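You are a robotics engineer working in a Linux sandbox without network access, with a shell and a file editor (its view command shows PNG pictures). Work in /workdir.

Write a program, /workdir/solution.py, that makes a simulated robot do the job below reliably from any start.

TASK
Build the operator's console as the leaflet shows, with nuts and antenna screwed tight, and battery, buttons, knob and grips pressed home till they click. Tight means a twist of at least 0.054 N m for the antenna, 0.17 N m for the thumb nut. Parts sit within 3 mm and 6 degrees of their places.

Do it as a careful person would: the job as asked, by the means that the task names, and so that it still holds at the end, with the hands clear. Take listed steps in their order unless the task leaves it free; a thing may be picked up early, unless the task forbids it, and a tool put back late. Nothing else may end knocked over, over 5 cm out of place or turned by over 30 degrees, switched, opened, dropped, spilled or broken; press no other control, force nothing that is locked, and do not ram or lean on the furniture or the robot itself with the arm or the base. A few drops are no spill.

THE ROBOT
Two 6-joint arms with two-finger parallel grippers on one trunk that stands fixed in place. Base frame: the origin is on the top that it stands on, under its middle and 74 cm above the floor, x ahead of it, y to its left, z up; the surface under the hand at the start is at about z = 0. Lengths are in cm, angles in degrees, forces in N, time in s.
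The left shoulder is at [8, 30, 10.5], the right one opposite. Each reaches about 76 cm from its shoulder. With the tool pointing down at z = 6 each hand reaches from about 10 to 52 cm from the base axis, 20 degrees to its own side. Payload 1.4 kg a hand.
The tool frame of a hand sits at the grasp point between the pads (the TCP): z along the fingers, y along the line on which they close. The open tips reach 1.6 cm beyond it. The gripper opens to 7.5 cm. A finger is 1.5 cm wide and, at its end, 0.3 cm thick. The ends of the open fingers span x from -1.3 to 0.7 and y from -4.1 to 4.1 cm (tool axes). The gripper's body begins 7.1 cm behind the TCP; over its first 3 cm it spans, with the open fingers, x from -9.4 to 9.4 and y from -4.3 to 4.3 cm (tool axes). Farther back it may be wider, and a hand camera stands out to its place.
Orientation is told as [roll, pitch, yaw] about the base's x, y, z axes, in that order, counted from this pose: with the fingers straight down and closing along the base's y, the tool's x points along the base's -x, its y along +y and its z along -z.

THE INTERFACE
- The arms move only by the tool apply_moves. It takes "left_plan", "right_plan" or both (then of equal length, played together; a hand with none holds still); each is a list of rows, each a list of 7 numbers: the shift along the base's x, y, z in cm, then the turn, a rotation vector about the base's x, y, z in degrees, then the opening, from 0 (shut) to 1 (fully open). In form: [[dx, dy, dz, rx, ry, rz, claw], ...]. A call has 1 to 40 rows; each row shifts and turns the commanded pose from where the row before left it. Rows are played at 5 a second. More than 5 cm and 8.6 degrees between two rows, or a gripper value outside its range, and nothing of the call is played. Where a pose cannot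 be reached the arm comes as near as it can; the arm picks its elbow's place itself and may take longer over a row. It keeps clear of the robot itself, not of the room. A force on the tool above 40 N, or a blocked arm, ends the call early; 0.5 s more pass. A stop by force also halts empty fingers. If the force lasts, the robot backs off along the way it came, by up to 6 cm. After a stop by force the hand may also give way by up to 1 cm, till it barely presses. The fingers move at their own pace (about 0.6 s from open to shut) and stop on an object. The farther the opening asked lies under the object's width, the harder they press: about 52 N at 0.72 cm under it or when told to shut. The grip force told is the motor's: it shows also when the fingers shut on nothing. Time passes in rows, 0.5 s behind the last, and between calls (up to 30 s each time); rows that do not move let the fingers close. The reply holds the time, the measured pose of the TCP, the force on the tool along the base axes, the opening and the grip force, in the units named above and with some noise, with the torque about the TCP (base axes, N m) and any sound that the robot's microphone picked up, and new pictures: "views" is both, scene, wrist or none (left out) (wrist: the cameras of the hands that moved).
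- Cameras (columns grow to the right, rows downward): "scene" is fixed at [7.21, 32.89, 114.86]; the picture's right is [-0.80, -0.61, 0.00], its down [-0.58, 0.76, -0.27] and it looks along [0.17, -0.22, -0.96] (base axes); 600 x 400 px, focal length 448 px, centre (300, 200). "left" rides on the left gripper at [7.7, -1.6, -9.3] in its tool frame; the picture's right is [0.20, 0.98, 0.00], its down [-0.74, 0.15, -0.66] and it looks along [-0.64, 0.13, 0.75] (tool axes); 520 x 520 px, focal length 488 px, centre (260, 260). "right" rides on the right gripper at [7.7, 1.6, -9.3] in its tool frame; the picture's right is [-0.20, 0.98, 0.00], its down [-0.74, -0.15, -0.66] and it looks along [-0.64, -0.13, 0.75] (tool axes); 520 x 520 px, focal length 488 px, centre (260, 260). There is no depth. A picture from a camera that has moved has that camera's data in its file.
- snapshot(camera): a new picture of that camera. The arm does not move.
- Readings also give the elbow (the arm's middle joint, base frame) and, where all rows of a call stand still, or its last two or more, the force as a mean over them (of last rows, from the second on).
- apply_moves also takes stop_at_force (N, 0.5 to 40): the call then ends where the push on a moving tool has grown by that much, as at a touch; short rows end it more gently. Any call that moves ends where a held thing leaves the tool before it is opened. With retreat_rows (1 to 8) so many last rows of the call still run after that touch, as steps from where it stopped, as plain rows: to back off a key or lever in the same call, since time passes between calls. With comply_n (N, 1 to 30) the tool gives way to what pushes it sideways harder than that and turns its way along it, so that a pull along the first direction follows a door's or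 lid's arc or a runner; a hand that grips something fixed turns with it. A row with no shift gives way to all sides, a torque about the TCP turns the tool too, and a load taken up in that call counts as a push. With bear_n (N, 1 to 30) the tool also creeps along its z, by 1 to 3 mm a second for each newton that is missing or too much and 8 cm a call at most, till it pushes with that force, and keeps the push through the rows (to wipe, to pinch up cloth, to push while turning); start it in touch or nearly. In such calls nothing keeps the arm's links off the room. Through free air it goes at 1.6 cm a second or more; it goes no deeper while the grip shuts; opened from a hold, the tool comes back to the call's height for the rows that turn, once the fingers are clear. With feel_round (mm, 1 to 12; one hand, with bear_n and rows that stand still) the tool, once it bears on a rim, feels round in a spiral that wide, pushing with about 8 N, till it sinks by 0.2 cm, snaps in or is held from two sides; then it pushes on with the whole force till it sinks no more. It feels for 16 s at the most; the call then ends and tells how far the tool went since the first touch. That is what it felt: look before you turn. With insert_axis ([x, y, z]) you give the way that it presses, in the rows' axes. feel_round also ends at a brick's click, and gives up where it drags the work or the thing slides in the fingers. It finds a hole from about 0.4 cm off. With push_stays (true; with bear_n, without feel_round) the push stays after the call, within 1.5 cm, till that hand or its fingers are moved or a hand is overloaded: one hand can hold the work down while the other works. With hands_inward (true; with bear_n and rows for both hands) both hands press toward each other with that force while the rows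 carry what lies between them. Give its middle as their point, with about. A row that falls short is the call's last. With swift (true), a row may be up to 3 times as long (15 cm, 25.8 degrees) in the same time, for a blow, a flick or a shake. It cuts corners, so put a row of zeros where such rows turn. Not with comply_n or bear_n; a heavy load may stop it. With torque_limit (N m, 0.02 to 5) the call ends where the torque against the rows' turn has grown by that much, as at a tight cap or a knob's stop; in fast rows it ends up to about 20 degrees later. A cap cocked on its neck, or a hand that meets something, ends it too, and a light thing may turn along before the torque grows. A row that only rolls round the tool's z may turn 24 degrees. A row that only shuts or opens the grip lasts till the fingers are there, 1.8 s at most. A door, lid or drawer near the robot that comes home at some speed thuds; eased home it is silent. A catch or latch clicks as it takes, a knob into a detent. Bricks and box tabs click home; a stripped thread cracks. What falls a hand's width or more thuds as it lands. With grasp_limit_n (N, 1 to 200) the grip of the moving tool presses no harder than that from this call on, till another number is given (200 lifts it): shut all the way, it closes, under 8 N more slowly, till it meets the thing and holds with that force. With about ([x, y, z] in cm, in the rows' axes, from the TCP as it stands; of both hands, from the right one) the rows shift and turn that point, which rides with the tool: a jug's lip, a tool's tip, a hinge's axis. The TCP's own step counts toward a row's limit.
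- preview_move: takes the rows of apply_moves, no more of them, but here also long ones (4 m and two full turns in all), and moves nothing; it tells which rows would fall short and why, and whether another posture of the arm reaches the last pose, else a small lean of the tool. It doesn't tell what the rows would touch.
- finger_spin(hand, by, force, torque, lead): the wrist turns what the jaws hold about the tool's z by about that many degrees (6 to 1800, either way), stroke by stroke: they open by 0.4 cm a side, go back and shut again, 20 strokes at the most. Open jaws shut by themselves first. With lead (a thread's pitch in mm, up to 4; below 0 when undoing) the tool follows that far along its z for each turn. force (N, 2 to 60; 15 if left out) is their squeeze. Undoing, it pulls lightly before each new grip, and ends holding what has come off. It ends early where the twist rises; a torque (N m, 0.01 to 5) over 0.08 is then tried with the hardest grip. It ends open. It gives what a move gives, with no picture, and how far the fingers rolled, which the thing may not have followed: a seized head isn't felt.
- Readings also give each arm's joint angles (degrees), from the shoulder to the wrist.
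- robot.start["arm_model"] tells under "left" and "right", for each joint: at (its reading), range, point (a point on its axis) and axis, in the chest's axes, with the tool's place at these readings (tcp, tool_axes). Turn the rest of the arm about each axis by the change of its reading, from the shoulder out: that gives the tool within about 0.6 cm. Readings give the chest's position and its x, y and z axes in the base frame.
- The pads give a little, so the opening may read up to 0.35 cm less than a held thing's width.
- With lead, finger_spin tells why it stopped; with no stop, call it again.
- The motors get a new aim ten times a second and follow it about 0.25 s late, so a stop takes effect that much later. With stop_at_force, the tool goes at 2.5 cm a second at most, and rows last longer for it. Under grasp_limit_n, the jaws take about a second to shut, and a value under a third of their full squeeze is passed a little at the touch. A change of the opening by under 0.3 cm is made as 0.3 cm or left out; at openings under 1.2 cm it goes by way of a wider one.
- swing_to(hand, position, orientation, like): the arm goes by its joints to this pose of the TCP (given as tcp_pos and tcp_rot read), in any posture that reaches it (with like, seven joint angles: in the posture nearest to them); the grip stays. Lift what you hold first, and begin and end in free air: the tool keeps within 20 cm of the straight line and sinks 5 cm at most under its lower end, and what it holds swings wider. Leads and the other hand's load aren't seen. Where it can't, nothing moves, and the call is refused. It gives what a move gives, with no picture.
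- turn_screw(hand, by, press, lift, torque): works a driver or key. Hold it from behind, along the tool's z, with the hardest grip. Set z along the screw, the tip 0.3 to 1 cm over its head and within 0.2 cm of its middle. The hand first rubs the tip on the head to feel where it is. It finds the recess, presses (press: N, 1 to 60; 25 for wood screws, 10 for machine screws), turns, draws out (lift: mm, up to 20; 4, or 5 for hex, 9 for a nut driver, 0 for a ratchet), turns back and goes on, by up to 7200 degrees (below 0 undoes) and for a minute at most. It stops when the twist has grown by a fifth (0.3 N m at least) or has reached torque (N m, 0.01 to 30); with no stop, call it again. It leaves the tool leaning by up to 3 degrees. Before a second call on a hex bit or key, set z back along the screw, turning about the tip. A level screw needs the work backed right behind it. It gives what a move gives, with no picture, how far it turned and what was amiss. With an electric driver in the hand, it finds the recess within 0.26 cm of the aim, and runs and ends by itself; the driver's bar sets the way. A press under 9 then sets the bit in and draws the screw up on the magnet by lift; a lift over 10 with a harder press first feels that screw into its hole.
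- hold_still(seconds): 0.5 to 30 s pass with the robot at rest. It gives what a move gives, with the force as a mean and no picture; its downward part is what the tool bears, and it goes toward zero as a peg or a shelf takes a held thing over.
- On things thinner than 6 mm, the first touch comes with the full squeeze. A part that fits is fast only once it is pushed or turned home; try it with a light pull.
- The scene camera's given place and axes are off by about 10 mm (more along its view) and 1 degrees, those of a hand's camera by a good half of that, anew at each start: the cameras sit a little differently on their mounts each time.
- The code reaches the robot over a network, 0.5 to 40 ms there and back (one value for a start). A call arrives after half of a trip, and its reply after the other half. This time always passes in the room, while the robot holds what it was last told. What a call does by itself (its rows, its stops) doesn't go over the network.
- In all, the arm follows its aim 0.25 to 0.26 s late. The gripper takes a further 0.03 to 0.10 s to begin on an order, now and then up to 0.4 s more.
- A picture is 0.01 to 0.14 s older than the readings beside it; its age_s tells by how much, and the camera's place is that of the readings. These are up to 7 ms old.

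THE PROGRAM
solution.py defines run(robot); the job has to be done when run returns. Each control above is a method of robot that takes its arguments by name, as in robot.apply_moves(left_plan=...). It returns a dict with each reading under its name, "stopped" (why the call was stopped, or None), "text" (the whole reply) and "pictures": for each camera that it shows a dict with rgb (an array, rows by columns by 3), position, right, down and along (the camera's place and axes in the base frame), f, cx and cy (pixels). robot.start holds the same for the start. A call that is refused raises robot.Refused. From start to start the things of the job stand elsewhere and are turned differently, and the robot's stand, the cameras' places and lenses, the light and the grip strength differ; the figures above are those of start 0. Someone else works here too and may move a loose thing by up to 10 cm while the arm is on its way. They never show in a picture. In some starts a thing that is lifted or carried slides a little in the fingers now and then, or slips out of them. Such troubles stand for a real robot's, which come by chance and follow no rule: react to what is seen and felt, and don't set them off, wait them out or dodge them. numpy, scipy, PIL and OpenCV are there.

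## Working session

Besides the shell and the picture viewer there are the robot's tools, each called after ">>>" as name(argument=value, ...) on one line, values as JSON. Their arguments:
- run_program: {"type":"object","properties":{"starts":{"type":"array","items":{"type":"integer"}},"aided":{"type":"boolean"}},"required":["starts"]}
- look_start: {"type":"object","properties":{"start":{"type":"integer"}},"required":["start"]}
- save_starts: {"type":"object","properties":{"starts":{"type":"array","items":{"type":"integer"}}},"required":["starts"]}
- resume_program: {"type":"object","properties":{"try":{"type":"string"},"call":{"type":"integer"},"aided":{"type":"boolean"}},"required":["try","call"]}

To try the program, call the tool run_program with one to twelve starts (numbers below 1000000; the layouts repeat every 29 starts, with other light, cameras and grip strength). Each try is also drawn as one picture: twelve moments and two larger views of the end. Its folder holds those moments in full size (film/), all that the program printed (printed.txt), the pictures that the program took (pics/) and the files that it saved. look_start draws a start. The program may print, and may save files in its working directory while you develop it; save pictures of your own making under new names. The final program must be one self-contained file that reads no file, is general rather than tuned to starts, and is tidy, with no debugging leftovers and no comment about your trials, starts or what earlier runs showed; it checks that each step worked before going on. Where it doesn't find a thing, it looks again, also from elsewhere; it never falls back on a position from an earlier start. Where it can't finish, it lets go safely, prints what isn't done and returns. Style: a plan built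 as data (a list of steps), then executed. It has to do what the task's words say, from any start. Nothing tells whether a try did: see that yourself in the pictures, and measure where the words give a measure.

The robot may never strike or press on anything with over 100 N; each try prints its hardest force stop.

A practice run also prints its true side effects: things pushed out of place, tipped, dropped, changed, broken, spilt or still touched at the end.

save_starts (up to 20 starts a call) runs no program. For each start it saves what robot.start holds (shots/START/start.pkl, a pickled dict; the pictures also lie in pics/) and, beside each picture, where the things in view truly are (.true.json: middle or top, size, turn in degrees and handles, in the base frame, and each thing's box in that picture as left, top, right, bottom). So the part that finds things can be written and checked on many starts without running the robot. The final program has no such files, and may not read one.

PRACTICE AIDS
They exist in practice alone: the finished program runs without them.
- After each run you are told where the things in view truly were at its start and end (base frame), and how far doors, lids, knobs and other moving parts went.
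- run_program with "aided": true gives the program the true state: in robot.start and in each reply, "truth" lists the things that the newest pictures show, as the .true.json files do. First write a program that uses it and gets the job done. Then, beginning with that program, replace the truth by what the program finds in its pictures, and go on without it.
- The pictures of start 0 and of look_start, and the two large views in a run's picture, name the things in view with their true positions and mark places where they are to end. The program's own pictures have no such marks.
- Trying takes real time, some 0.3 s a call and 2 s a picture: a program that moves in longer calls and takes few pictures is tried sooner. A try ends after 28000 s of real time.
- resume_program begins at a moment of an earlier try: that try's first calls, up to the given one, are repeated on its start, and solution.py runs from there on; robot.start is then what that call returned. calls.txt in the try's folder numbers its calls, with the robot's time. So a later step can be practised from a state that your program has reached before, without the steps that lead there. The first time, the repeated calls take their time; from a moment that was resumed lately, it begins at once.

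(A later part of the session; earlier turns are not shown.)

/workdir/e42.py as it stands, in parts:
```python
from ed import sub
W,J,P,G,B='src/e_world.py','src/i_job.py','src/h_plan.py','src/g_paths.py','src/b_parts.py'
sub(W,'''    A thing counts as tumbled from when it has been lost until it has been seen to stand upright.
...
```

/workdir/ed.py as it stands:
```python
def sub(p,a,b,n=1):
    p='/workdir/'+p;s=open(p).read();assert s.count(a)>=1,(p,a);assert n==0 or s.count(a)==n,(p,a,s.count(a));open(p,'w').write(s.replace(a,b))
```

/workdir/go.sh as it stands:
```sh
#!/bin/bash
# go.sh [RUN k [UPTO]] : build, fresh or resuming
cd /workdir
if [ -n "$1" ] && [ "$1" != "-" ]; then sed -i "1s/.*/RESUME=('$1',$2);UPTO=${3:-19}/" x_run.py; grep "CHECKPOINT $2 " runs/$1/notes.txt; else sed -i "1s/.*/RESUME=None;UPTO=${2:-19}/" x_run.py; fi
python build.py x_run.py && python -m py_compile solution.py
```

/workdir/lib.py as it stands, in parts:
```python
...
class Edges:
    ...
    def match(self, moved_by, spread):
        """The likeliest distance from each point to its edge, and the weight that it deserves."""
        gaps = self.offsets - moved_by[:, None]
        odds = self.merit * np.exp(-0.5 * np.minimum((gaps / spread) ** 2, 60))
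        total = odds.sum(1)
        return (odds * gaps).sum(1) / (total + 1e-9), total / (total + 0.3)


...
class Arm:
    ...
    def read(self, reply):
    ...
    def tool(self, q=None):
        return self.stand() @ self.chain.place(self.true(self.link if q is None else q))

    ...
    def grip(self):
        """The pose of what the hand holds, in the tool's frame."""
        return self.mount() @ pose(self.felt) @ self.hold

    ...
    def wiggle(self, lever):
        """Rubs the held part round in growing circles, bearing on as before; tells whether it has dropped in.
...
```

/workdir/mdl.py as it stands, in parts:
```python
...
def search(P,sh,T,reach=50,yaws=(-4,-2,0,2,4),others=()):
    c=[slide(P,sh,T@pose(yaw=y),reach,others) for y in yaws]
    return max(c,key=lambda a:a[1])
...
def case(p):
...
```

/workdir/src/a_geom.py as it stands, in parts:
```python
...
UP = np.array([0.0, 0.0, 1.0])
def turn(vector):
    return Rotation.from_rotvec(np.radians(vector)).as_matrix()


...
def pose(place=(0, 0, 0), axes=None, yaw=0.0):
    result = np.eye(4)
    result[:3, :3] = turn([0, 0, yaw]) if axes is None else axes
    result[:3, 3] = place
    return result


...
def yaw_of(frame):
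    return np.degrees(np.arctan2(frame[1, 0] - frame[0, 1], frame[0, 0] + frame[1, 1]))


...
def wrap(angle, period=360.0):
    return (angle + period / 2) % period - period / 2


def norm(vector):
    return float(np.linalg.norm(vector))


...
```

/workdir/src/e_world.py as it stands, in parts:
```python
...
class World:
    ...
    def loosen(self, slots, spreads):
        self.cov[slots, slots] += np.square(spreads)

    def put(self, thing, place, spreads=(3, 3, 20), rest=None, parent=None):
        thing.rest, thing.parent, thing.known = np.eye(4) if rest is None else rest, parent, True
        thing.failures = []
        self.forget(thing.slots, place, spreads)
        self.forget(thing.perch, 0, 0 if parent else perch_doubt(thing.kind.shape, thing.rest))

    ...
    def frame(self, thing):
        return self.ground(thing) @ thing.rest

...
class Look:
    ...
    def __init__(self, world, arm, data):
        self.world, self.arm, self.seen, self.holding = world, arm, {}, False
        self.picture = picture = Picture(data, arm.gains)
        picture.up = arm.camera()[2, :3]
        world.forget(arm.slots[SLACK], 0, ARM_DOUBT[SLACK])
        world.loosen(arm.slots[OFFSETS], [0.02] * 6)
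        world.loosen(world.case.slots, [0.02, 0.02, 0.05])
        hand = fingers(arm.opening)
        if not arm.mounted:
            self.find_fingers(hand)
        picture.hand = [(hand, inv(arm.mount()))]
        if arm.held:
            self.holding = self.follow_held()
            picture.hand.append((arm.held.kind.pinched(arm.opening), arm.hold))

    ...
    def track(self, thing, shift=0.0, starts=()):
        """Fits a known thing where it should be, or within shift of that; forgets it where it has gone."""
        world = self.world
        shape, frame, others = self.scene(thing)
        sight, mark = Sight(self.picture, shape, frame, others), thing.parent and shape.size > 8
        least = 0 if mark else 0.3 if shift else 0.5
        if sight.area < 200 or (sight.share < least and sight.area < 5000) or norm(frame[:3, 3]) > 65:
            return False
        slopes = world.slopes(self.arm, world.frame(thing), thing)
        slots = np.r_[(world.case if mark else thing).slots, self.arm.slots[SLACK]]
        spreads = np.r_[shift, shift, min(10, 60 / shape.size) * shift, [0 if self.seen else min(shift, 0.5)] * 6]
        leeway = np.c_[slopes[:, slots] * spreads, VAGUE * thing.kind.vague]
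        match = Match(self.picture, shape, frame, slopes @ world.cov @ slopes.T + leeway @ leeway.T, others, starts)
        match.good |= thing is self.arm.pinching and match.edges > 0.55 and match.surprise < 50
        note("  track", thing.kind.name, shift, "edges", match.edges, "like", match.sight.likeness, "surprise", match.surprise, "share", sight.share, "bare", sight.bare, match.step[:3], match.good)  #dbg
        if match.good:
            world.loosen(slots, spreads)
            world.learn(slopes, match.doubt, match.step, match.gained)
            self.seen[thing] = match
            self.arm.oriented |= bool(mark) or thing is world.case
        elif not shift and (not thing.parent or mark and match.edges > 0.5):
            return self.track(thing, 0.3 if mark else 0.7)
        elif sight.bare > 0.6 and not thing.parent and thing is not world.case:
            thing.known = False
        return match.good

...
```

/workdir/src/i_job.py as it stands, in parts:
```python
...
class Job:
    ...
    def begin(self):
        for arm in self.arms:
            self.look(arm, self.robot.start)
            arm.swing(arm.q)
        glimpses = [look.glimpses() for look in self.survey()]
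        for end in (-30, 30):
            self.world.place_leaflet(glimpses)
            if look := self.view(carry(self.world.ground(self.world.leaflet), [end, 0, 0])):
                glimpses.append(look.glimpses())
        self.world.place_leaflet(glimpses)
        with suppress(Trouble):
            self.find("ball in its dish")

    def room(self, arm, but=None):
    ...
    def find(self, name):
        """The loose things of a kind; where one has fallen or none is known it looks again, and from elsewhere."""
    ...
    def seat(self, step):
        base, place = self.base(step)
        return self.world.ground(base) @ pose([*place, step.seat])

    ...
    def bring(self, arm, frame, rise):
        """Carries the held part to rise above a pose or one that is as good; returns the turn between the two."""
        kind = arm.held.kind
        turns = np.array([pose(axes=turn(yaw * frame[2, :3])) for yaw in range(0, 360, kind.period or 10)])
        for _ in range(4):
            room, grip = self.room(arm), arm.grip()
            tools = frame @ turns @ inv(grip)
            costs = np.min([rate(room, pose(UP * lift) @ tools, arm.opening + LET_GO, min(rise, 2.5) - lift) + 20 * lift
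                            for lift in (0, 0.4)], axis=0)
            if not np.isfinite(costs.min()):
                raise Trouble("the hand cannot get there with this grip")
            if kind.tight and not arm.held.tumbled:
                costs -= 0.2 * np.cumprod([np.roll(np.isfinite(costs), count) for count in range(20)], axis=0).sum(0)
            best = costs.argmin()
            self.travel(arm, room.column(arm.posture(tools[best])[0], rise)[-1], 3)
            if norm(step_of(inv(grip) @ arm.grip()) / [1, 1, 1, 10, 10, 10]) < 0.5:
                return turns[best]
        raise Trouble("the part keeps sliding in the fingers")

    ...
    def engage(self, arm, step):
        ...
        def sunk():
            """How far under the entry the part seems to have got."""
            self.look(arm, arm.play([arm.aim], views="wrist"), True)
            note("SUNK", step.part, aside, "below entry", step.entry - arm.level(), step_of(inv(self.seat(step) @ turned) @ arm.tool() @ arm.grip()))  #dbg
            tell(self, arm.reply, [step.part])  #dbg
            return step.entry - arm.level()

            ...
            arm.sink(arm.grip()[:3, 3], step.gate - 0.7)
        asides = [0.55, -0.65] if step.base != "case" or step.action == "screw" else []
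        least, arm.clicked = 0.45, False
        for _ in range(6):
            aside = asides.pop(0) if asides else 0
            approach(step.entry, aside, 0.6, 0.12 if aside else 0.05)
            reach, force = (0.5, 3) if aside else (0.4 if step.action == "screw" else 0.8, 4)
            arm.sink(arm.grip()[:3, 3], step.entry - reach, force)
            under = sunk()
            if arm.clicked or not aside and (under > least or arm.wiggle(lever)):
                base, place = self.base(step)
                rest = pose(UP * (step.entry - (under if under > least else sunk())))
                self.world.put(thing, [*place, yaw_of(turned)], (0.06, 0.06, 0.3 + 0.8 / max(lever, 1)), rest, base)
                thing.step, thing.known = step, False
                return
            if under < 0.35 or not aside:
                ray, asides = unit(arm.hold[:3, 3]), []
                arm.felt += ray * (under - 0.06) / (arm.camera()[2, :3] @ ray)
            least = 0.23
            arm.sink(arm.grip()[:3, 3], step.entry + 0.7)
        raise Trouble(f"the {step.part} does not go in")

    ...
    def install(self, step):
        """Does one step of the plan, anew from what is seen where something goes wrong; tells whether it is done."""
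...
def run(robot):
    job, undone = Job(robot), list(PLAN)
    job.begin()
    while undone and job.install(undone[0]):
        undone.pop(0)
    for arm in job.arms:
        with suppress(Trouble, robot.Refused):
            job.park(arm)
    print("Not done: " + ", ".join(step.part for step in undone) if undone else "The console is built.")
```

```bash
cd /workdir; cat > t87.py <<'E'
import re,glob,sys,collections,numpy as np
off=collections.defaultdict(list);wid=[]
for f in sorted(glob.glob('runs/04[24]_*/notes.txt')):
    L=open(f).read().split('\n');last=None;seen=[];cur=None
    for i,l in enumerate(L):
        m=re.match(r'\[(\d+) \d+s\] SUNK (.*?) (-?[\d.]+) below entry (\S+) \[(.*)\]',l)
        if m: last=(m[2],np.array(m[5].split(),float),f[5:18],m[1])
        if last and (' PUSH' in l or 'SPUN' in l or ' DONE' in l): off[last[0]].append((round(float(np.hypot(*last[1][:2])),2),last[2],last[3]));last=None
        m=re.match(r'\[(\d+) \d+s\]\s+track (.*?) (\d\.\d\d) edges (\S+) like (\S+) surprise (\S+) share (\S+) bare \S+ \[(.*)\] (\w+)',l)
        if m:
            if m[1]!=cur: seen=[];cur=m[1]
            if m[2] in('case','face panel','circuit board','joystick module') and m[3] in('0.70','0.30') and m[9]=='True' and (m[2]=='case' or m[3]=='0.30'):
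                wid.append((f[5:18],m[1],m[2],m[3],m[4],m[7],m[8],[s for s in seen if s in('case','face panel','circuit board','joystick module')]))
            if m[9]=='True': seen.append(m[2])
for k,v in off.items(): print(k,len(v),sorted(v)[-3:])
print(len(wid))
for w in wid:
    if w[7] or float(w[5])<0.1: print(*w)
E
python t87.py | cut -c1-200
```

```text
joystick module 48 [(0.13, '044_start127/', '149'), (0.13, '044_start127/', '65'), (0.17, '042_start13/n', '100')]
radio module 24 [(0.07, '042_start12/n', '121'), (0.08, '042_start6/no', '95'), (0.09, '044_start101/', '92')]
battery 24 [(0.14, '044_start121/', '114'), (0.15, '044_start119/', '152'), (0.24, '044_start114/', '122')]
circuit board 25 [(0.04, '044_start123/', '180'), (0.05, '042_start15/n', '314'), (0.64, '042_start21/n', '238')]
face panel 23 [(0.1, '044_start104/', '255'), (0.11, '042_start15/n', '340'), (0.12, '044_start120/', '235')]
thumb nut 46 [(0.11, '044_start101/', '401'), (0.11, '044_start123/', '424'), (0.12, '044_start114/', '387')]
antenna 22 [(0.09, '044_start104/', '686'), (0.21, '042_start8/no', '853'), (1.45, '044_start101/', '624')]
green button 21 [(0.1, '044_start104/', '808'), (0.14, '042_start8/no', '1032'), (0.16, '042_start23/n', '732')]
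yellow button 21 [(0.1, '044_start116/', '752'), (0.11, '042_start9/no', '821'), (0.14, '044_start103/', '789')]
blue button 21 [(0.1, '044_start116/', '778'), (0.11, '044_start121/', '807'), (0.67, '042_start25/n', '871')]
white button 21 [(0.09, '044_start119/', '901'), (0.1, '044_start121/', '828'), (0.12, '044_start104/', '899')]
stop button 21 [(0.08, '042_start9/no', '932'), (0.08, '044_start114/', '802'), (0.09, '044_start103/', '879')]
dial knob 21 [(0.06, '044_start106/', '917'), (0.06, '044_start121/', '894'), (0.09, '044_start123/', '951')]
dust boot 42 [(0.37, '042_start8/no', '1314'), (0.43, '044_start127/', '1154'), (0.47, '044_start119/', '1008')]
ball grip 43 [(0.16, '042_start12/n', '945'), (0.16, '042_start23/n', '978'), (0.21, '044_start104/', '1103')]
94
042_start10/n 390 case 0.70 0.62 0.07  0.1  -0.17 -0.04 ['face panel']
042_start10/n 401 case 0.70 0.60 0.13 -0.03 -0.12  0.05 ['face panel']
042_start10/n 450 case 0.70 0.70 0.15 -0.01 -0.16  0.02 ['face panel']
042_start10/n 459 case 0.70 0.51 0.15 0.01 0.12 0.03 ['face panel']
042_start10/n 467 case 0.70 0.54 0.15 0.   0.12 0.01 ['face panel']
042_start10/n 491 case 0.70 0.60 0.15 0.03 0.04 0.08 ['face panel']
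042_start10/n 531 case 0.70 0.63 0.15 0.   0.12 0.   ['face panel']
042_start10/n 565 case 0.70 0.54 0.15  0.01 -0.12  0.02 ['face panel']
042_start10/n 872 case 0.70 0.77 0.09 -0.21  0.1   0.3  []
042_start12/n 671 case 0.70 0.96 0.07  0.14 -0.07  0.   []
042_start12/n 689 circuit board 0.30 0.65 0.01 -0.07 -0.05  0.01 ['face panel', 'joystick module', 'joystick module']
042_start12/n 695 case 0.70 0.70 0.03  0.16 -0.13 -0.   ['face panel']
042_start12/n 698 case 0.70 0.65 0.03 -0.29 -0.1  -0.   ['face panel']
042_start13/n 382 joystick module 0.30 0.75 0.03 0.23 0.24 0.01 ['face panel']
042_start13/n 653 case 0.70 0.73 0.10  0.17 -0.03  0.   ['face panel']
042_start13/n 730 circuit board 0.30 0.77 0.00  0.04 -0.05  0.01 ['face panel']
042_start13/n 809 circuit board 0.30 0.79 0.00  0.06 -0.    0.01 ['face panel']
042_start13/n 953 circuit board 0.30 0.59 0.00  0.08  0.05 -0.   ['face panel']
042_start15/n 49 case 0.70 0.86 0.09  0.05 -0.23  0.14 []
042_start15/n 1263 joystick module 0.30 0.64 0.07 0.19 0.21 0.01 ['face panel']
042_start15/n 1265 joystick module 0.30 0.64 0.07 0.14 0.14 0.01 ['face panel']
042_start17/n 212 circuit board 0.30 0.65 0.01 0.05 0.   0.   ['case', 'joystick module']
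042_start17/n 248 case 0.70 0.65 0.07  0.59 -0.6  -0.5  []
042_start17/n 272 case 0.70 0.62 0.07  0.63 -1.31 -0.44 []
042_start17/n 295 case 0.70 0.68 0.07  0.63 -0.42 -0.45 []
042_start17/n 296 case 0.70 0.51 0.08 -0.06  0.3  -0.13 []
042_start17/n 319 case 0.70 0.66 0.07  0.77 -0.54 -0.54 []
042_start17/n 354 case 0.70 0.52 0.14 -0.02  0.01 -0.   ['circuit board']
042_start17/n 367 case 0.70 0.69 0.07  0.2  -0.14 -0.5  []
042_start17/n 391 case 0.70 0.77 0.07  0.64 -1.34 -0.41 []
042_start18/n 837 case 0.70 0.82 0.03 -0.01  0.01 -0.01 ['face panel']
042_start18/n 869 joystick module 0.30 0.65 0.02 0.   0.01 0.   ['face panel', 'circuit board']
042_start18/n 1045 joystick module 0.30 0.99 0.04 -0.1   0.13  0.   ['face panel']
042_start21/n 412 joystick module 0.30 0.55 0.09  0.07 -0.1   0.   ['face panel']
042_start21/n 511 joystick module 0.30 0.59 0.08  0.12 -0.12  0.   ['face panel']
042_start21/n 535 joystick module 0.30 0.66 0.08  0.13 -0.11  0.   ['face panel']
042_start23/n 558 joystick module 0.30 0.75 0.02 -0.01  0.04  0.   ['face panel', 'case']
042_start25/n 109 case 0.70 0.93 0.04 -0.   -0.23  0.   []
042_start25/n 985 joystick module 0.30 0.71 0.05 0.19 0.01 0.01 ['face panel']
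042_start6/no 417 case 0.70 0.73 0.06 -0.04 -0.02 -0.01 ['face panel']
042_start6/no 900 circuit board 0.30 0.79 0.01 -0.14  0.09 -0.01 ['face panel', 'joystick module']
042_start8/no 553 case 0.70 0.72 0.05  0.04 -0.41 -0.03 ['face panel']
042_start9/no 1030 case 0.70 0.53 0.09  0.01  0.17 -0.01 []
044_start101/ 603 case 0.70 0.69 0.02  0.51 -0.63  0.03 ['face panel']
044_start101/ 624 case 0.70 0.84 0.04 -0.48  0.49  0.14 []
044_start101/ 697 circuit board 0.30 0.88 0.00  0.   -0.04  0.01 ['face panel']
044_start103/ 711 case 0.70 0.89 0.02  0.5 -0.3  0.  ['face panel']
044_start103/ 771 circuit board 0.30 0.98 0.01 -0.05 -0.04  0.01 ['face panel']
044_start103/ 868 circuit board 0.30 0.68 0.00 -0.04 -0.   -0.01 ['face panel', 'joystick module']
044_start103/ 996 case 0.70 0.99 0.03  0.68 -0.37 -0.   ['face panel']
044_start103/ 1001 case 0.70 0.85 0.03 -0.54  0.31  0.36 []
044_start103/ 1006 case 0.70 0.95 0.03  0.6  -0.34 -0.   ['face panel', 'joystick module']
044_start103/ 1010 case 0.70 0.61 0.03 -0.52  0.32  0.33 []
044_start103/ 1013 case 0.70 0.97 0.03  0.03  0.04 -0.   ['face panel', 'joystick module']
044_start104/ 798 joystick module 0.30 0.55 0.06 -0.12 -0.04  0.   ['face panel', 'circuit board']
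044_start104/ 871 circuit board 0.30 0.61 0.01  0.   -0.06  0.02 ['face panel']
044_start114/ 184 case 0.70 0.97 0.06 -0.15  0.08  0.13 []
044_start114/ 587 case 0.70 0.93 0.04  0.48 -0.32  0.   ['face panel']
044_start114/ 612 case 0.70 1.01 0.04 -0.49 -0.14 -0.02 []
044_start114/ 720 case 0.70 0.84 0.03  0.13 -0.02 -0.01 ['face panel']
044_start114/ 874 joystick module 0.30 0.79 0.04 0.04 0.1  0.   ['face panel']
044_start116/ 51 case 0.70 0.76 0.05 -0.43  0.    0.   ['joystick module']
044_start116/ 797 circuit board 0.30 0.84 0.00  0.02 -0.04  0.01 ['face panel']
044_start118/ 344 joystick module 0.30 0.62 0.06  0.34 -0.06  0.01 ['face panel']
044_start118/ 374 joystick module 0.30 0.63 0.03  0.2  -0.04  0.01 ['face panel']
044_start118/ 857 face panel 0.30 1.00 0.00  0.09 -0.07  0.   ['case']
044_start118/ 863 joystick module 0.30 0.87 0.06 0.1  0.17 0.01 ['face panel']
044_start118/ 869 circuit board 0.30 0.77 0.01  0.01  0.03 -0.02 ['face panel']
044_start120/ 36 case 0.70 0.65 0.11  0.05 -0.26 -0.   ['joystick module']
044_start120/ 839 circuit board 0.30 0.92 0.00  0.05 -0.05  0.01 ['face panel']
044_start120/ 943 joystick module 0.30 0.77 0.09 -0.3   0.03  0.01 ['face panel', 'case']
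044_start120/ 1020 joystick module 0.30 0.68 0.03  0.06 -0.2   0.01 ['face panel']
044_start121/ 78 case 0.70 0.62 0.08  0.04  0.1  -0.02 []
044_start121/ 914 joystick module 0.30 0.69 0.05 0.04 0.26 0.01 ['face panel']
```

```bash
cd /workdir; for p in "103 1028 1040" "104 1072 1084" "119 1035 1056"; do set -- $p; echo "== $1"; awk -v a=$2 -v b=$3 '{n=substr($1,2)+0} n>=a&&n<=b' runs/044_start$1/notes.txt | grep -E "PLAN|INSPECT|TROUBLE|TEXT|GRIP|SUNK|STOPPED|SLID|PUSH|LOOK|DONE|wiggle" | cut -c1-200; done
```

```text
== 103
[1029 1684s] PLAN ball grip 4.85 left [  6.16 -10.7 ] lean [-8. -0.] None 1.80
[1030 1690s] LOOK left [  6.17 -10.72   8.17] seen ['ball grip']
[1032 1692s] LOOK left [  6.29 -10.86   2.49] seen ['ball grip']
[1033 1694s] LOOK left [  6.28 -10.79   1.84] seen ['ball grip']
[1035 1695s] GRIP ball grip left opening 2.51 pad in part [0.03 0.01 0.7 ] off [-0.04 -0.08  0.24 -4.45 -0.15 29.61]
[1035 1695s] LOOK left [  6.29 -10.74   1.69] seen ['ball grip']
[1035 1695s] TROUBLE there is no free way for the arm
[1037 1696s] LOOK left [  6.27 -10.78   1.81] seen []
[1038 1696s] LOOK left [  6.27 -10.78   1.81] seen []
[1039 1700s] LOOK left [17.48 -1.74  3.97] seen []
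== 104
[1072 1774s] PUSH 8 [ 0.01  0.06 -0.06 -0.14  0.22 60.2 ] [-0.5, 0.7, 12.0]
[1073 1775s] TEXT apply_moves ['heard: snap']
[1073 1775s] PUSH 14 [ 0.    0.1  -0.21  0.01  0.19 60.2 ] [-0.5, -0.1, 18.8]
[1076 1780s] LOOK right [26.65 -4.22 15.37] seen ['face panel', 'thumb nut', 'ball grip']
[1076 1780s] DONE ball grip
[1079 1788s] PLAN ball grip 8.82 right [9.64 4.5 ] lean [ 8. -0.] None 1.80
[1079 1788s] TROUBLE there is no free way for the arm
[1080 1792s] LOOK left [13.4   7.09 13.71] seen ['ball grip']
[1081 1799s] LOOK left [ 7.73  9.87 13.4 ] seen ['ball grip', 'face panel']
[1082 1805s] LOOK left [11.72  3.12 14.24] seen ['ball grip']
[1082 1805s] INSPECT ball grip [9.64 4.48 6.68] r0 tilt 0 yaw -5 [54. 55. 57.] opp 163 r1 tilt 64 yaw 52 [46. 45. 36.] opp 89 r4 tilt 112 yaw 60 [46. 53. 25.] opp 80 r3 tilt 96 yaw 34 [34. 39. 49.] op
== 119
[1037 1634s] LOOK left [26.54 -3.76 10.35] seen ['face panel', 'dust boot', 'green button']
[1042 1640s] LOOK left [26.58 -3.8  10.32] seen ['face panel', 'dust boot', 'green button']
[1045 1644s] LOOK left [26.48 -3.67 10.3 ] seen ['face panel', 'dust boot', 'green button']
[1047 1647s] LOOK left [26.49 -3.64  9.07] seen ['face panel', 'dust boot', 'green button']
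[1047 1647s] SUNK ball grip 0 below entry 0.73 [ 0.07  0.08  0.17 -0.53 -0.3   0.23]
[1048 1649s] PUSH 8 [  0.19  -0.02  -0.1   -0.43  -0.54 -39.76] [0.2, -1.1, 12.3]
[1049 1650s] PUSH 14 [  0.3    0.03  -0.39  -0.27  -0.71 -39.75] [0.8, -1.7, 19.4]
[1050 1651s] PUSH 17 [  0.42   0.1   -0.61  -0.06  -0.9  -39.75] [0.5, -1.0, 22.3]
[1051 1653s] PUSH 20 [  0.44   0.12  -0.74  -0.33  -0.75 -39.75] [-0.4, -0.1, 25.5]
[1051 1653s] TROUBLE the ball grip does not click
[1053 1654s] LOOK left [26.57 -3.66  8.78] seen ['face panel', 'dust boot', 'green button']
[1054 1663s] LOOK left [18.7  -0.02  4.3 ] seen ['face panel']
```

```bash
cd /workdir; python - <<'E'
from ed import sub
f='src/e_world.py'
sub(f,"self.world, self.arm, self.seen, self.holding = world, arm, {}, False","self.world, self.arm, self.seen, self.holding, self.oriented = world, arm, {}, False, False")
sub(f,'''        """Fits a known thing where it should be, or within shift of that; forgets it where it has gone."""
''','''        """Fits a known thing where it should be, or within shift of that; forgets it where it has gone.

        A large fitted part is a mark of the console. Once one has placed the console, lesser ones may not shift it.
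        """
''')
sub(f,'''        if match.good:
            world.loosen(slots, spreads)
''','''        console, again = bool(mark) or thing is world.case, not thing.parent
        if console:
            again = not self.oriented and (not mark or match.edges > 0.5 or sight.area > 30000)
        if match.good:
            world.loosen(slots, spreads)
''')
sub(f,'''            self.arm.oriented |= bool(mark) or thing is world.case
        elif not shift and (not thing.parent or mark and match.edges > 0.5):
''','''            self.oriented |= console
            self.arm.oriented |= console
        elif again and not shift:
''')
f='src/i_job.py'
sub(f,'''            under = sunk()
            if arm.clicked or not aside and (under > least or arm.wiggle(lever)):
                base, place = self.base(step)
                rest = pose(UP * (step.entry - (under if under > least else sunk())))
                self.world.put(thing, [*place, yaw_of(turned)], (0.06, 0.06, 0.3 + 0.8 / max(lever, 1)), rest, base)
                thing.step, thing.known = step, False
                return
            if under < 0.35 or not aside:
''','''            under = sunk()
            if not (aside or arm.clicked or under > least) and arm.wiggle(lever):
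                under, least = sunk(), -np.inf
            beside = norm((arm.tool() @ arm.grip() - self.seat(step))[:2, 3]) > 0.85
            if arm.clicked or under > least and not (aside or beside):
                base, place = self.base(step)
                rest = pose(UP * (step.entry - under))
                self.world.put(thing, [*place, yaw_of(turned)], (0.06, 0.06, 0.3 + 0.8 / max(lever, 1)), rest, base)
                thing.step, thing.known = step, False
                return
            if under < (0.35 if aside else least):
''')
sub(f,'''        turns = np.array([pose(axes=turn(yaw * frame[2, :3])) for yaw in range(0, 360, kind.period or 10)])
''','''        yaws = np.arange(0, 360, kind.period or 10)
        turns = np.array([pose(axes=turn(yaw * frame[2, :3])) for yaw in yaws])
''')
sub(f,'''            if kind.tight and not arm.held.tumbled:
''','''            if arm.held.tumbled:
                costs += 0.3 * np.abs(wrap(yaws))
            elif kind.tight:
''')
E
./go.sh -; awk -v a=860 -v b=876 '{n=substr($1,2)+0} n>=a&&n<=b' runs/042_start25/notes.txt | grep -E "SUNK|PUSH|wiggle|TEXT|DONE|track" | cut -c1-200;  awk -v a=225 -v b=245 '{n=substr($1,2)+0} n>=a&&n<=b' runs/042_start21/notes.txt | grep -E "SUNK|PUSH|wiggle|TEXT|DONE|TROUBLE" | cut -c1-200; cat src/d_arm.py | head -60; cat src/a_geom.py | head -30
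```

```text
[860 1328s]   track face panel 0.00 edges 0.75 like 0.80 surprise 6.36 share 0.28 bare 0.00 [-0.02 -0.14 -0.02] True
[860 1328s]   track yellow button 0.00 edges 0.76 like 0.66 surprise 2.60 share 1.00 bare 0.00 [-0.03 -0.04 -0.09] True
[860 1328s]   track green button 0.00 edges 0.64 like 0.85 surprise 4.43 share 0.56 bare 0.00 [ 0.03 -0.   -0.03] True
[860 1328s]   track thumb nut 0.00 edges 0.81 like 0.38 surprise 11.56 share 0.66 bare 0.00 [-0.01  0.01 -0.09] True
[860 1328s]   track stop button 0.00 edges 0.84 like 0.71 surprise 1.27 share 0.64 bare 0.00 [-0.06  0.07  0.09] True
[860 1328s]   track circuit board 0.00 edges 0.84 like 0.57 surprise 2.06 share 0.01 bare 0.00 [-0.01  0.01 -0.02] True
[862 1330s]   track face panel 0.00 edges 0.77 like 0.80 surprise 4.08 share 0.31 bare 0.01 [-0.02 -0.08 -0.05] True
[862 1330s]   track green button 0.00 edges 0.66 like 0.82 surprise 4.70 share 0.81 bare 0.00 [ 0.05 -0.02  0.04] True
[862 1330s]   track yellow button 0.00 edges 0.74 like 0.59 surprise 1.99 share 1.00 bare 0.00 [ 0.01  0.04 -0.12] True
[862 1330s]   track stop button 0.00 edges 0.83 like 0.71 surprise 0.94 share 0.67 bare 0.00 [-0.1   0.08  0.04] True
[862 1330s]   track circuit board 0.00 edges 0.83 like 0.75 surprise 1.70 share 0.01 bare 0.00 [-0.01 -0.   -0.01] True
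[864 1333s]   track face panel 0.00 edges 0.77 like 0.78 surprise 3.73 share 0.29 bare 0.00 [ 0.02 -0.07 -0.06] True
[864 1333s]   track green button 0.00 edges 0.65 like 0.83 surprise 6.73 share 0.89 bare 0.00 [ 0.05 -0.02 -0.  ] True
[864 1333s]   track yellow button 0.00 edges 0.71 like 0.58 surprise 2.63 share 1.00 bare 0.00 [ 0.02  0.06 -0.16] True
[864 1333s]   track stop button 0.00 edges 0.80 like 0.70 surprise 0.82 share 0.61 bare 0.00 [-0.1   0.08  0.03] True
[864 1333s]   track circuit board 0.00 edges 0.85 like 0.70 surprise 1.20 share 0.01 bare 0.00 [-0.01 -0.   -0.02] True
[864 1333s] SUNK blue button 0.55 below entry 0.21 [ 0.12  0.59  0.49  0.06 -0.29 -0.27]
[866 1335s]   track face panel 0.00 edges 0.76 like 0.80 surprise 2.68 share 0.29 bare 0.00 [-0.04  0.03  0.06] True
[866 1335s]   track green button 0.00 edges 0.72 like 0.83 surprise 4.75 share 0.86 bare 0.00 [ 0.03 -0.01 -0.02] True
[866 1335s]   track yellow button 0.00 edges 0.72 like 0.60 surprise 1.47 share 1.00 bare 0.00 [ 0.01  0.03 -0.09] True
[866 1335s]   track stop button 0.00 edges 0.82 like 0.72 surprise 0.50 share 0.69 bare 0.00 [-0.07  0.05  0.06] True
[866 1335s]   track circuit board 0.00 edges 0.84 like 0.74 surprise 1.44 share 0.01 bare 0.00 [-0.02 -0.   -0.01] True
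[869 1339s]   track face panel 0.00 edges 0.76 like 0.81 surprise 2.60 share 0.29 bare 0.00 [0.02 0.01 0.05] True
[869 1339s]   track green button 0.00 edges 0.75 like 0.86 surprise 12.17 share 0.81 bare 0.00 [ 0.07 -0.04  0.05] True
[869 1339s]   track yellow button 0.00 edges 0.76 like 0.61 surprise 1.44 share 1.00 bare 0.00 [ 0.02  0.06 -0.14] True
[869 1339s]   track thumb nut 0.00 edges 0.78 like 0.36 surprise 4.54 share 0.54 bare 0.00 [-0.15  0.08 -0.14] True
[869 1339s]   track stop button 0.00 edges 0.81 like 0.68 surprise 1.20 share 0.53 bare 0.00 [-0.06  0.06  0.07] True
[869 1339s]   track circuit board 0.00 edges 0.84 like 0.75 surprise 0.71 share 0.01 bare 0.00 [-0.    0.01 -0.01] True
[871 1342s]   track face panel 0.00 edges 0.75 like 0.78 surprise 4.47 share 0.29 bare 0.00 [ 0.08  0.01 -0.08] True
[871 1342s]   track green button 0.00 edges 0.70 like 0.78 surprise 7.68 share 0.93 bare 0.00 [ 0.   -0.   -0.11] True
[871 1342s]   track yellow button 0.00 edges 0.70 like 0.56 surprise 4.10 share 1.00 bare 0.00 [ 0.03  0.08 -0.19] True
[871 1342s]   track thumb nut 0.00 edges 0.79 like 0.31 surprise 10.92 share 0.54 bare 0.00 [-0.13  0.08 -0.14] True
[871 1342s]   track circuit board 0.00 edges 0.83 like 0.61 surprise 0.54 share 0.01 bare 0.00 [-0.    0.01 -0.01] True
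[871 1342s] SUNK blue button 0 below entry 0.97 [-0.67  0.07 -0.27 -3.64 -4.15 -1.33]
[872 1344s] TEXT apply_moves ['heard: snap']
[872 1344s] PUSH 8 [-0.51 -0.33 -0.45 -2.02 -5.46 38.64] [0.2, -1.4, 13.9]
[875 1348s]   track face panel 0.00 edges 0.82 like 0.78 surprise 4.93 share 0.33 bare 0.02 [ 0.12  0.12 -0.05] True
[875 1348s]   track yellow button 0.00 edges 0.76 like 0.70 surprise 0.50 share 1.00 bare 0.00 [-0.    0.02 -0.07] True
[875 1348s]   track thumb nut 0.00 edges 0.80 like 0.48 surprise 6.50 share 1.00 bare 0.00 [-0.03  0.03 -0.08] True
[875 1348s]   track stop button 0.00 edges 0.82 like 0.71 surprise 1.74 share 0.60 bare 0.00 [-0.07  0.05  0.1 ] True
[875 1348s]   track circuit board 0.00 edges 0.56 like 0.33 surprise 1.85 share 0.01 bare 0.00 [-0.02 -0.02  0.01] True
[875 1348s] DONE blue button
[233 502s] SUNK circuit board 0 below entry -0.24 [-0.23  0.2   1.14  2.1   3.69  0.93]
[234 506s]    wiggle 0 [ 0.16 -0.35 -0.21]
[235 509s]    wiggle 1 [-0.03 -0.5  -0.25]
[236 513s]    wiggle 2 [ 0.44 -0.49 -0.28]
[238 514s] SUNK circuit board 0 below entry -0.01 [0.34 0.54 0.91 1.99 0.73 2.02]
[240 517s] PUSH lay [0.45 0.55 0.86 3.08 1.64 1.94] [-0.4, 3.9, 12.7]
[242 521s]    wiggle 0 [-0.21 -0.27 -0.04]
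[243 525s]    wiggle 1 [-0.35 -0.3   0.02]
[244 528s]    wiggle 2 [ 0.04 -0.17 -0.02]
[245 532s]    wiggle 3 [-0.42 -0.15 -0.02]
# ----------------------------------------------------------------------------------------------
# Arms: kinematics, and joint commands that allow for friction
# ----------------------------------------------------------------------------------------------

JOINTS = [0, 1, 3, 4, 5, 6]
STRAIGHTEST = 26.0
STIFFNESS = np.radians([80.0, 80.0, 80.0, 10.0, 10.0, 10.0])
MASSES = np.triu(np.tile([1.4, 1.0, 0.45, 0.4, 0.7], (6, 1)), -1)
SAG = np.array([0.0, 0.04, 0.0, 0.5, 0.7, 0.0])
PLAY = np.array([0.15, 0.03, 0.0, 0.06, 0.1, 0.17])
MOUNTS = {"left": nudge(np.array([7.73, -1.63, -9.33, -34.32, -27.97, 74.70])),
          "right": nudge(np.array([7.73, 1.63, -9.33, -29.48, -36.25, 96.82]))}


class Chain:
    """The joints of one arm. All methods take one posture or an array of them."""

    def __init__(self, model, chest):
        self.rest, self.range = np.array(model["at"])[JOINTS], np.array(model["range"])[JOINTS]
        self.range[2, 0] = STRAIGHTEST
        self.pivots, self.axes = np.array(model["point"])[JOINTS] + chest, unit(np.array(model["axis"])[JOINTS])
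        self.tool = pose(np.add(model["tcp"], chest), turn(turn_of(np.array(model["tool_axes"]).T)))
        self.twists = np.zeros((6, 4, 4))
        self.twists[:, :3, :3] = np.cross(np.eye(3), self.axes[:, None])
        self.twists[:, :3, 3] = np.cross(self.pivots, self.axes)

    def links(self, q):
        """The tool's pose, and a point on and the direction of each joint's axis."""
        angles = np.radians(q - self.rest)[..., None, None]
        frames = np.eye(4) + np.sin(angles) * self.twists + (1 - np.cos(angles)) * (self.twists @ self.twists)
        for joint in range(1, 6):
            frames[..., joint, :, :] = frames[..., joint - 1, :, :] @ frames[..., joint, :, :]
        pivots = (frames[..., :3, :3] @ self.pivots[:, :, None])[..., 0] + frames[..., :3, 3]
        return frames[..., 5, :, :] @ self.tool, pivots, (frames[..., :3, :3] @ self.axes[:, :, None])[..., 0]

    def place(self, q):
        return self.links(q)[0]

    def solve(self, goal, q, rounds=25):
        """The posture nearest to q that puts the tool at the goal, and by how much it misses."""
        q = np.broadcast_to(q, goal.shape[:-2] + (6,)).copy()
        for _ in range(rounds):
            tool, pivots, axes = self.links(q)
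            rest = goal[..., :3, :3] @ tool[..., :3, :3].swapaxes(-1, -2)
            twist = (rest - rest.swapaxes(-1, -2))[..., [2, 0, 1], [1, 2, 0]]
            twist = unit(twist) * np.arctan2(np.linalg.norm(twist, axis=-1), np.einsum("...ii", rest) - 1)[..., None]
            error = np.concatenate([goal[..., :3, 3] - tool[..., :3, 3], 20 * twist], -1)
            if np.abs(error).max() < 1e-4:
                break
            slopes = np.concatenate([np.cross(axes, tool[..., None, :3, 3] - pivots), 20 * axes], -1)
            step = np.linalg.solve(slopes @ slopes.swapaxes(-1, -2) + 0.3 * np.eye(6), slopes @ error[..., None])
            step = np.degrees(step[..., 0])
            q += step * np.minimum(1, 25 / (np.abs(step).max(-1, keepdims=True) + 1e-9))
        return q, np.abs(error).max(-1)

    def margin(self, q):
        return np.minimum(q - self.range[:, 0], self.range[:, 1] - q).min(-1)

    def motions(self, q, point):
        """How a degree of each joint shifts a point of the tool and turns the tool."""
from collections import namedtuple
from contextlib import suppress
from functools import cached_property
from itertools import islice, product

import cv2
import numpy as np
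from scipy.spatial import ConvexHull
from scipy.spatial.transform import Rotation

cv2.setNumThreads(1)


# ----------------------------------------------------------------------------------------------
# Poses: 4 x 4 matrices, lengths in cm, angles in degrees
# ----------------------------------------------------------------------------------------------

DOWN = np.diag([-1.0, 1.0, -1.0])
UP = np.array([0.0, 0.0, 1.0])


def turn(vector):
    return Rotation.from_rotvec(np.radians(vector)).as_matrix()


def turn_of(matrix):
    return np.degrees(Rotation.from_matrix(matrix[:3, :3]).as_rotvec())


def pose(place=(0, 0, 0), axes=None, yaw=0.0):
```

```bash
cd /workdir; cat > t88.py <<'E'
import re,glob,sys
for f in sorted(glob.glob(f'runs/{sys.argv[1]}_*/notes.txt')):
    tot=0;out=[];tw=None;tq=None
    for l in open(f):
        m=re.search(r'STROKE (\S+) (\S+) (\S+)',l)
        if m: tot+=float(m[1]);tw=m[3]
        m=re.search(r'DONE (thumb nut|antenna)',l)
        if m: out.append(f'{m[1][:3]} {tot:.0f} tw {tw}');tot=0
    t=open(f).read()
    print(f[9:17],'DONE',t.count(' DONE'),'snap',t.count('snap'),'crack',t.count('crack'),'thud',t.count('thud'),'|',' | '.join(out))
E
python t88.py 044; cat runs/044_start103/printed.txt | tail -3; ls runs/044_start103
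```

```text
start101 DONE 8 snap 1 crack 0 thud 0 | thu 2190 tw 0.37 | thu 2220 tw 0.34
start103 DONE 19 snap 9 crack 0 thud 0 | thu 2184 tw 0.32 | thu 2256 tw 0.32 | ant 1098 tw 0.27
start104 DONE 19 snap 9 crack 0 thud 0 | thu 2226 tw 0.32 | thu 2202 tw 0.36 | ant 1086 tw 0.35
start106 DONE 19 snap 9 crack 0 thud 0 | thu 2232 tw 0.31 | thu 2202 tw 0.37 | ant 1086 tw 0.24
start114 DONE 19 snap 9 crack 0 thud 0 | thu 2202 tw 0.28 | thu 2226 tw 0.34 | ant 1098 tw 0.24
start116 DONE 19 snap 9 crack 0 thud 0 | thu 2208 tw 0.36 | thu 2220 tw 0.34 | ant 1092 tw 0.27
start118 DONE 19 snap 9 crack 0 thud 0 | thu 2244 tw 0.33 | thu 2202 tw 0.33 | ant 1086 tw 0.21
start119 DONE 19 snap 9 crack 0 thud 0 | thu 2244 tw 0.31 | thu 2202 tw 0.31 | ant 1086 tw 0.26
start120 DONE 19 snap 9 crack 0 thud 1 | thu 2208 tw 0.39 | thu 2196 tw 0.33 | ant 1086 tw 0.20
start121 DONE 19 snap 9 crack 0 thud 0 | thu 2208 tw 0.36 | thu 2262 tw 0.31 | ant 1098 tw 0.25
start123 DONE 19 snap 9 crack 0 thud 0 | thu 2214 tw 0.29 | thu 2196 tw 0.28 | ant 1092 tw 0.26
start127 DONE 19 snap 9 crack 0 thud 0 | thu 2196 tw 0.30 | thu 2238 tw 0.31 | ant 1092 tw 0.28
cpu 154
calls.txt
ck00.pkl
ck01.pkl
ck02.pkl
ck03.pkl
ck04.pkl
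ck05.pkl
ck06.pkl
ck07.pkl
ck08.pkl
ck09.pkl
ck10.pkl
ck11.pkl
ck12.pkl
ck13.pkl
ck14.pkl
ck15.pkl
ck16.pkl
ck17.pkl
ck18.pkl
ck19.pkl
film
film.png
log.pkl
looks
looks.pkl
notes.txt
pics
printed.txt
solution.py
```

View /workdir/runs/044_start119/film.png

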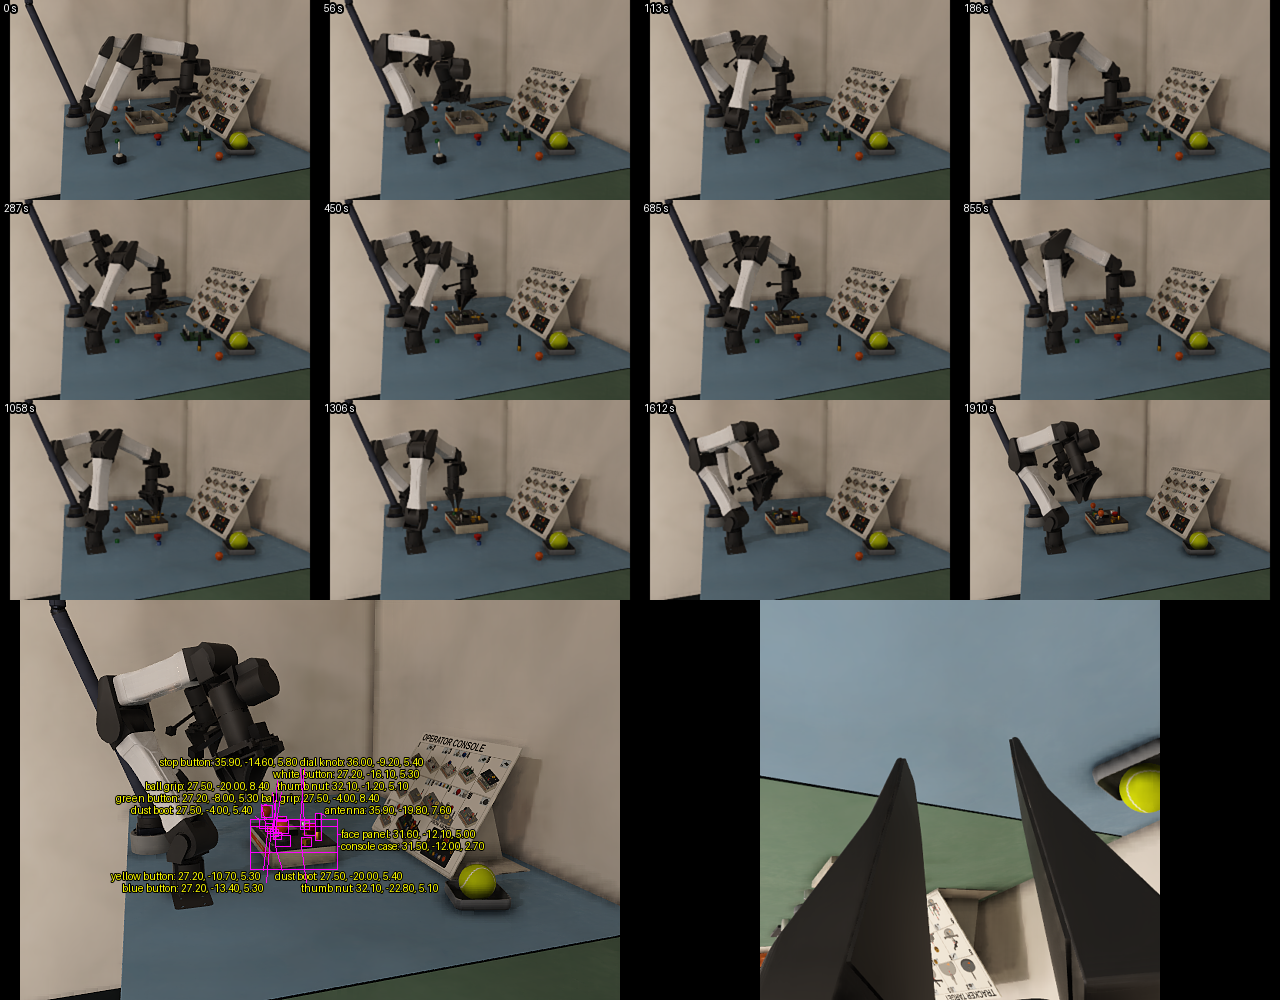

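```bash
cd /workdir; python - <<'E'
from ed import sub
f='src/i_job.py'
sub(f,'''        with suppress(Trouble):
            self.find("ball in its dish")
''','''        for name in ("case", "ball in its dish"):
            with suppress(Trouble):
                self.find(name)
''')
sub(f,"    while undone and job.install(undone[0]):","    while undone and job.world.case.known and job.install(undone[0]):")
E
./go.sh - && cp -r src backup/src_12 && cd scratch && NOTES=/dev/null python ../t27.py 0 2>&1 | tail -3 | cut -c1-300
```

```text
0 31,8 face:l0 blue:l0(inf) 6s
```

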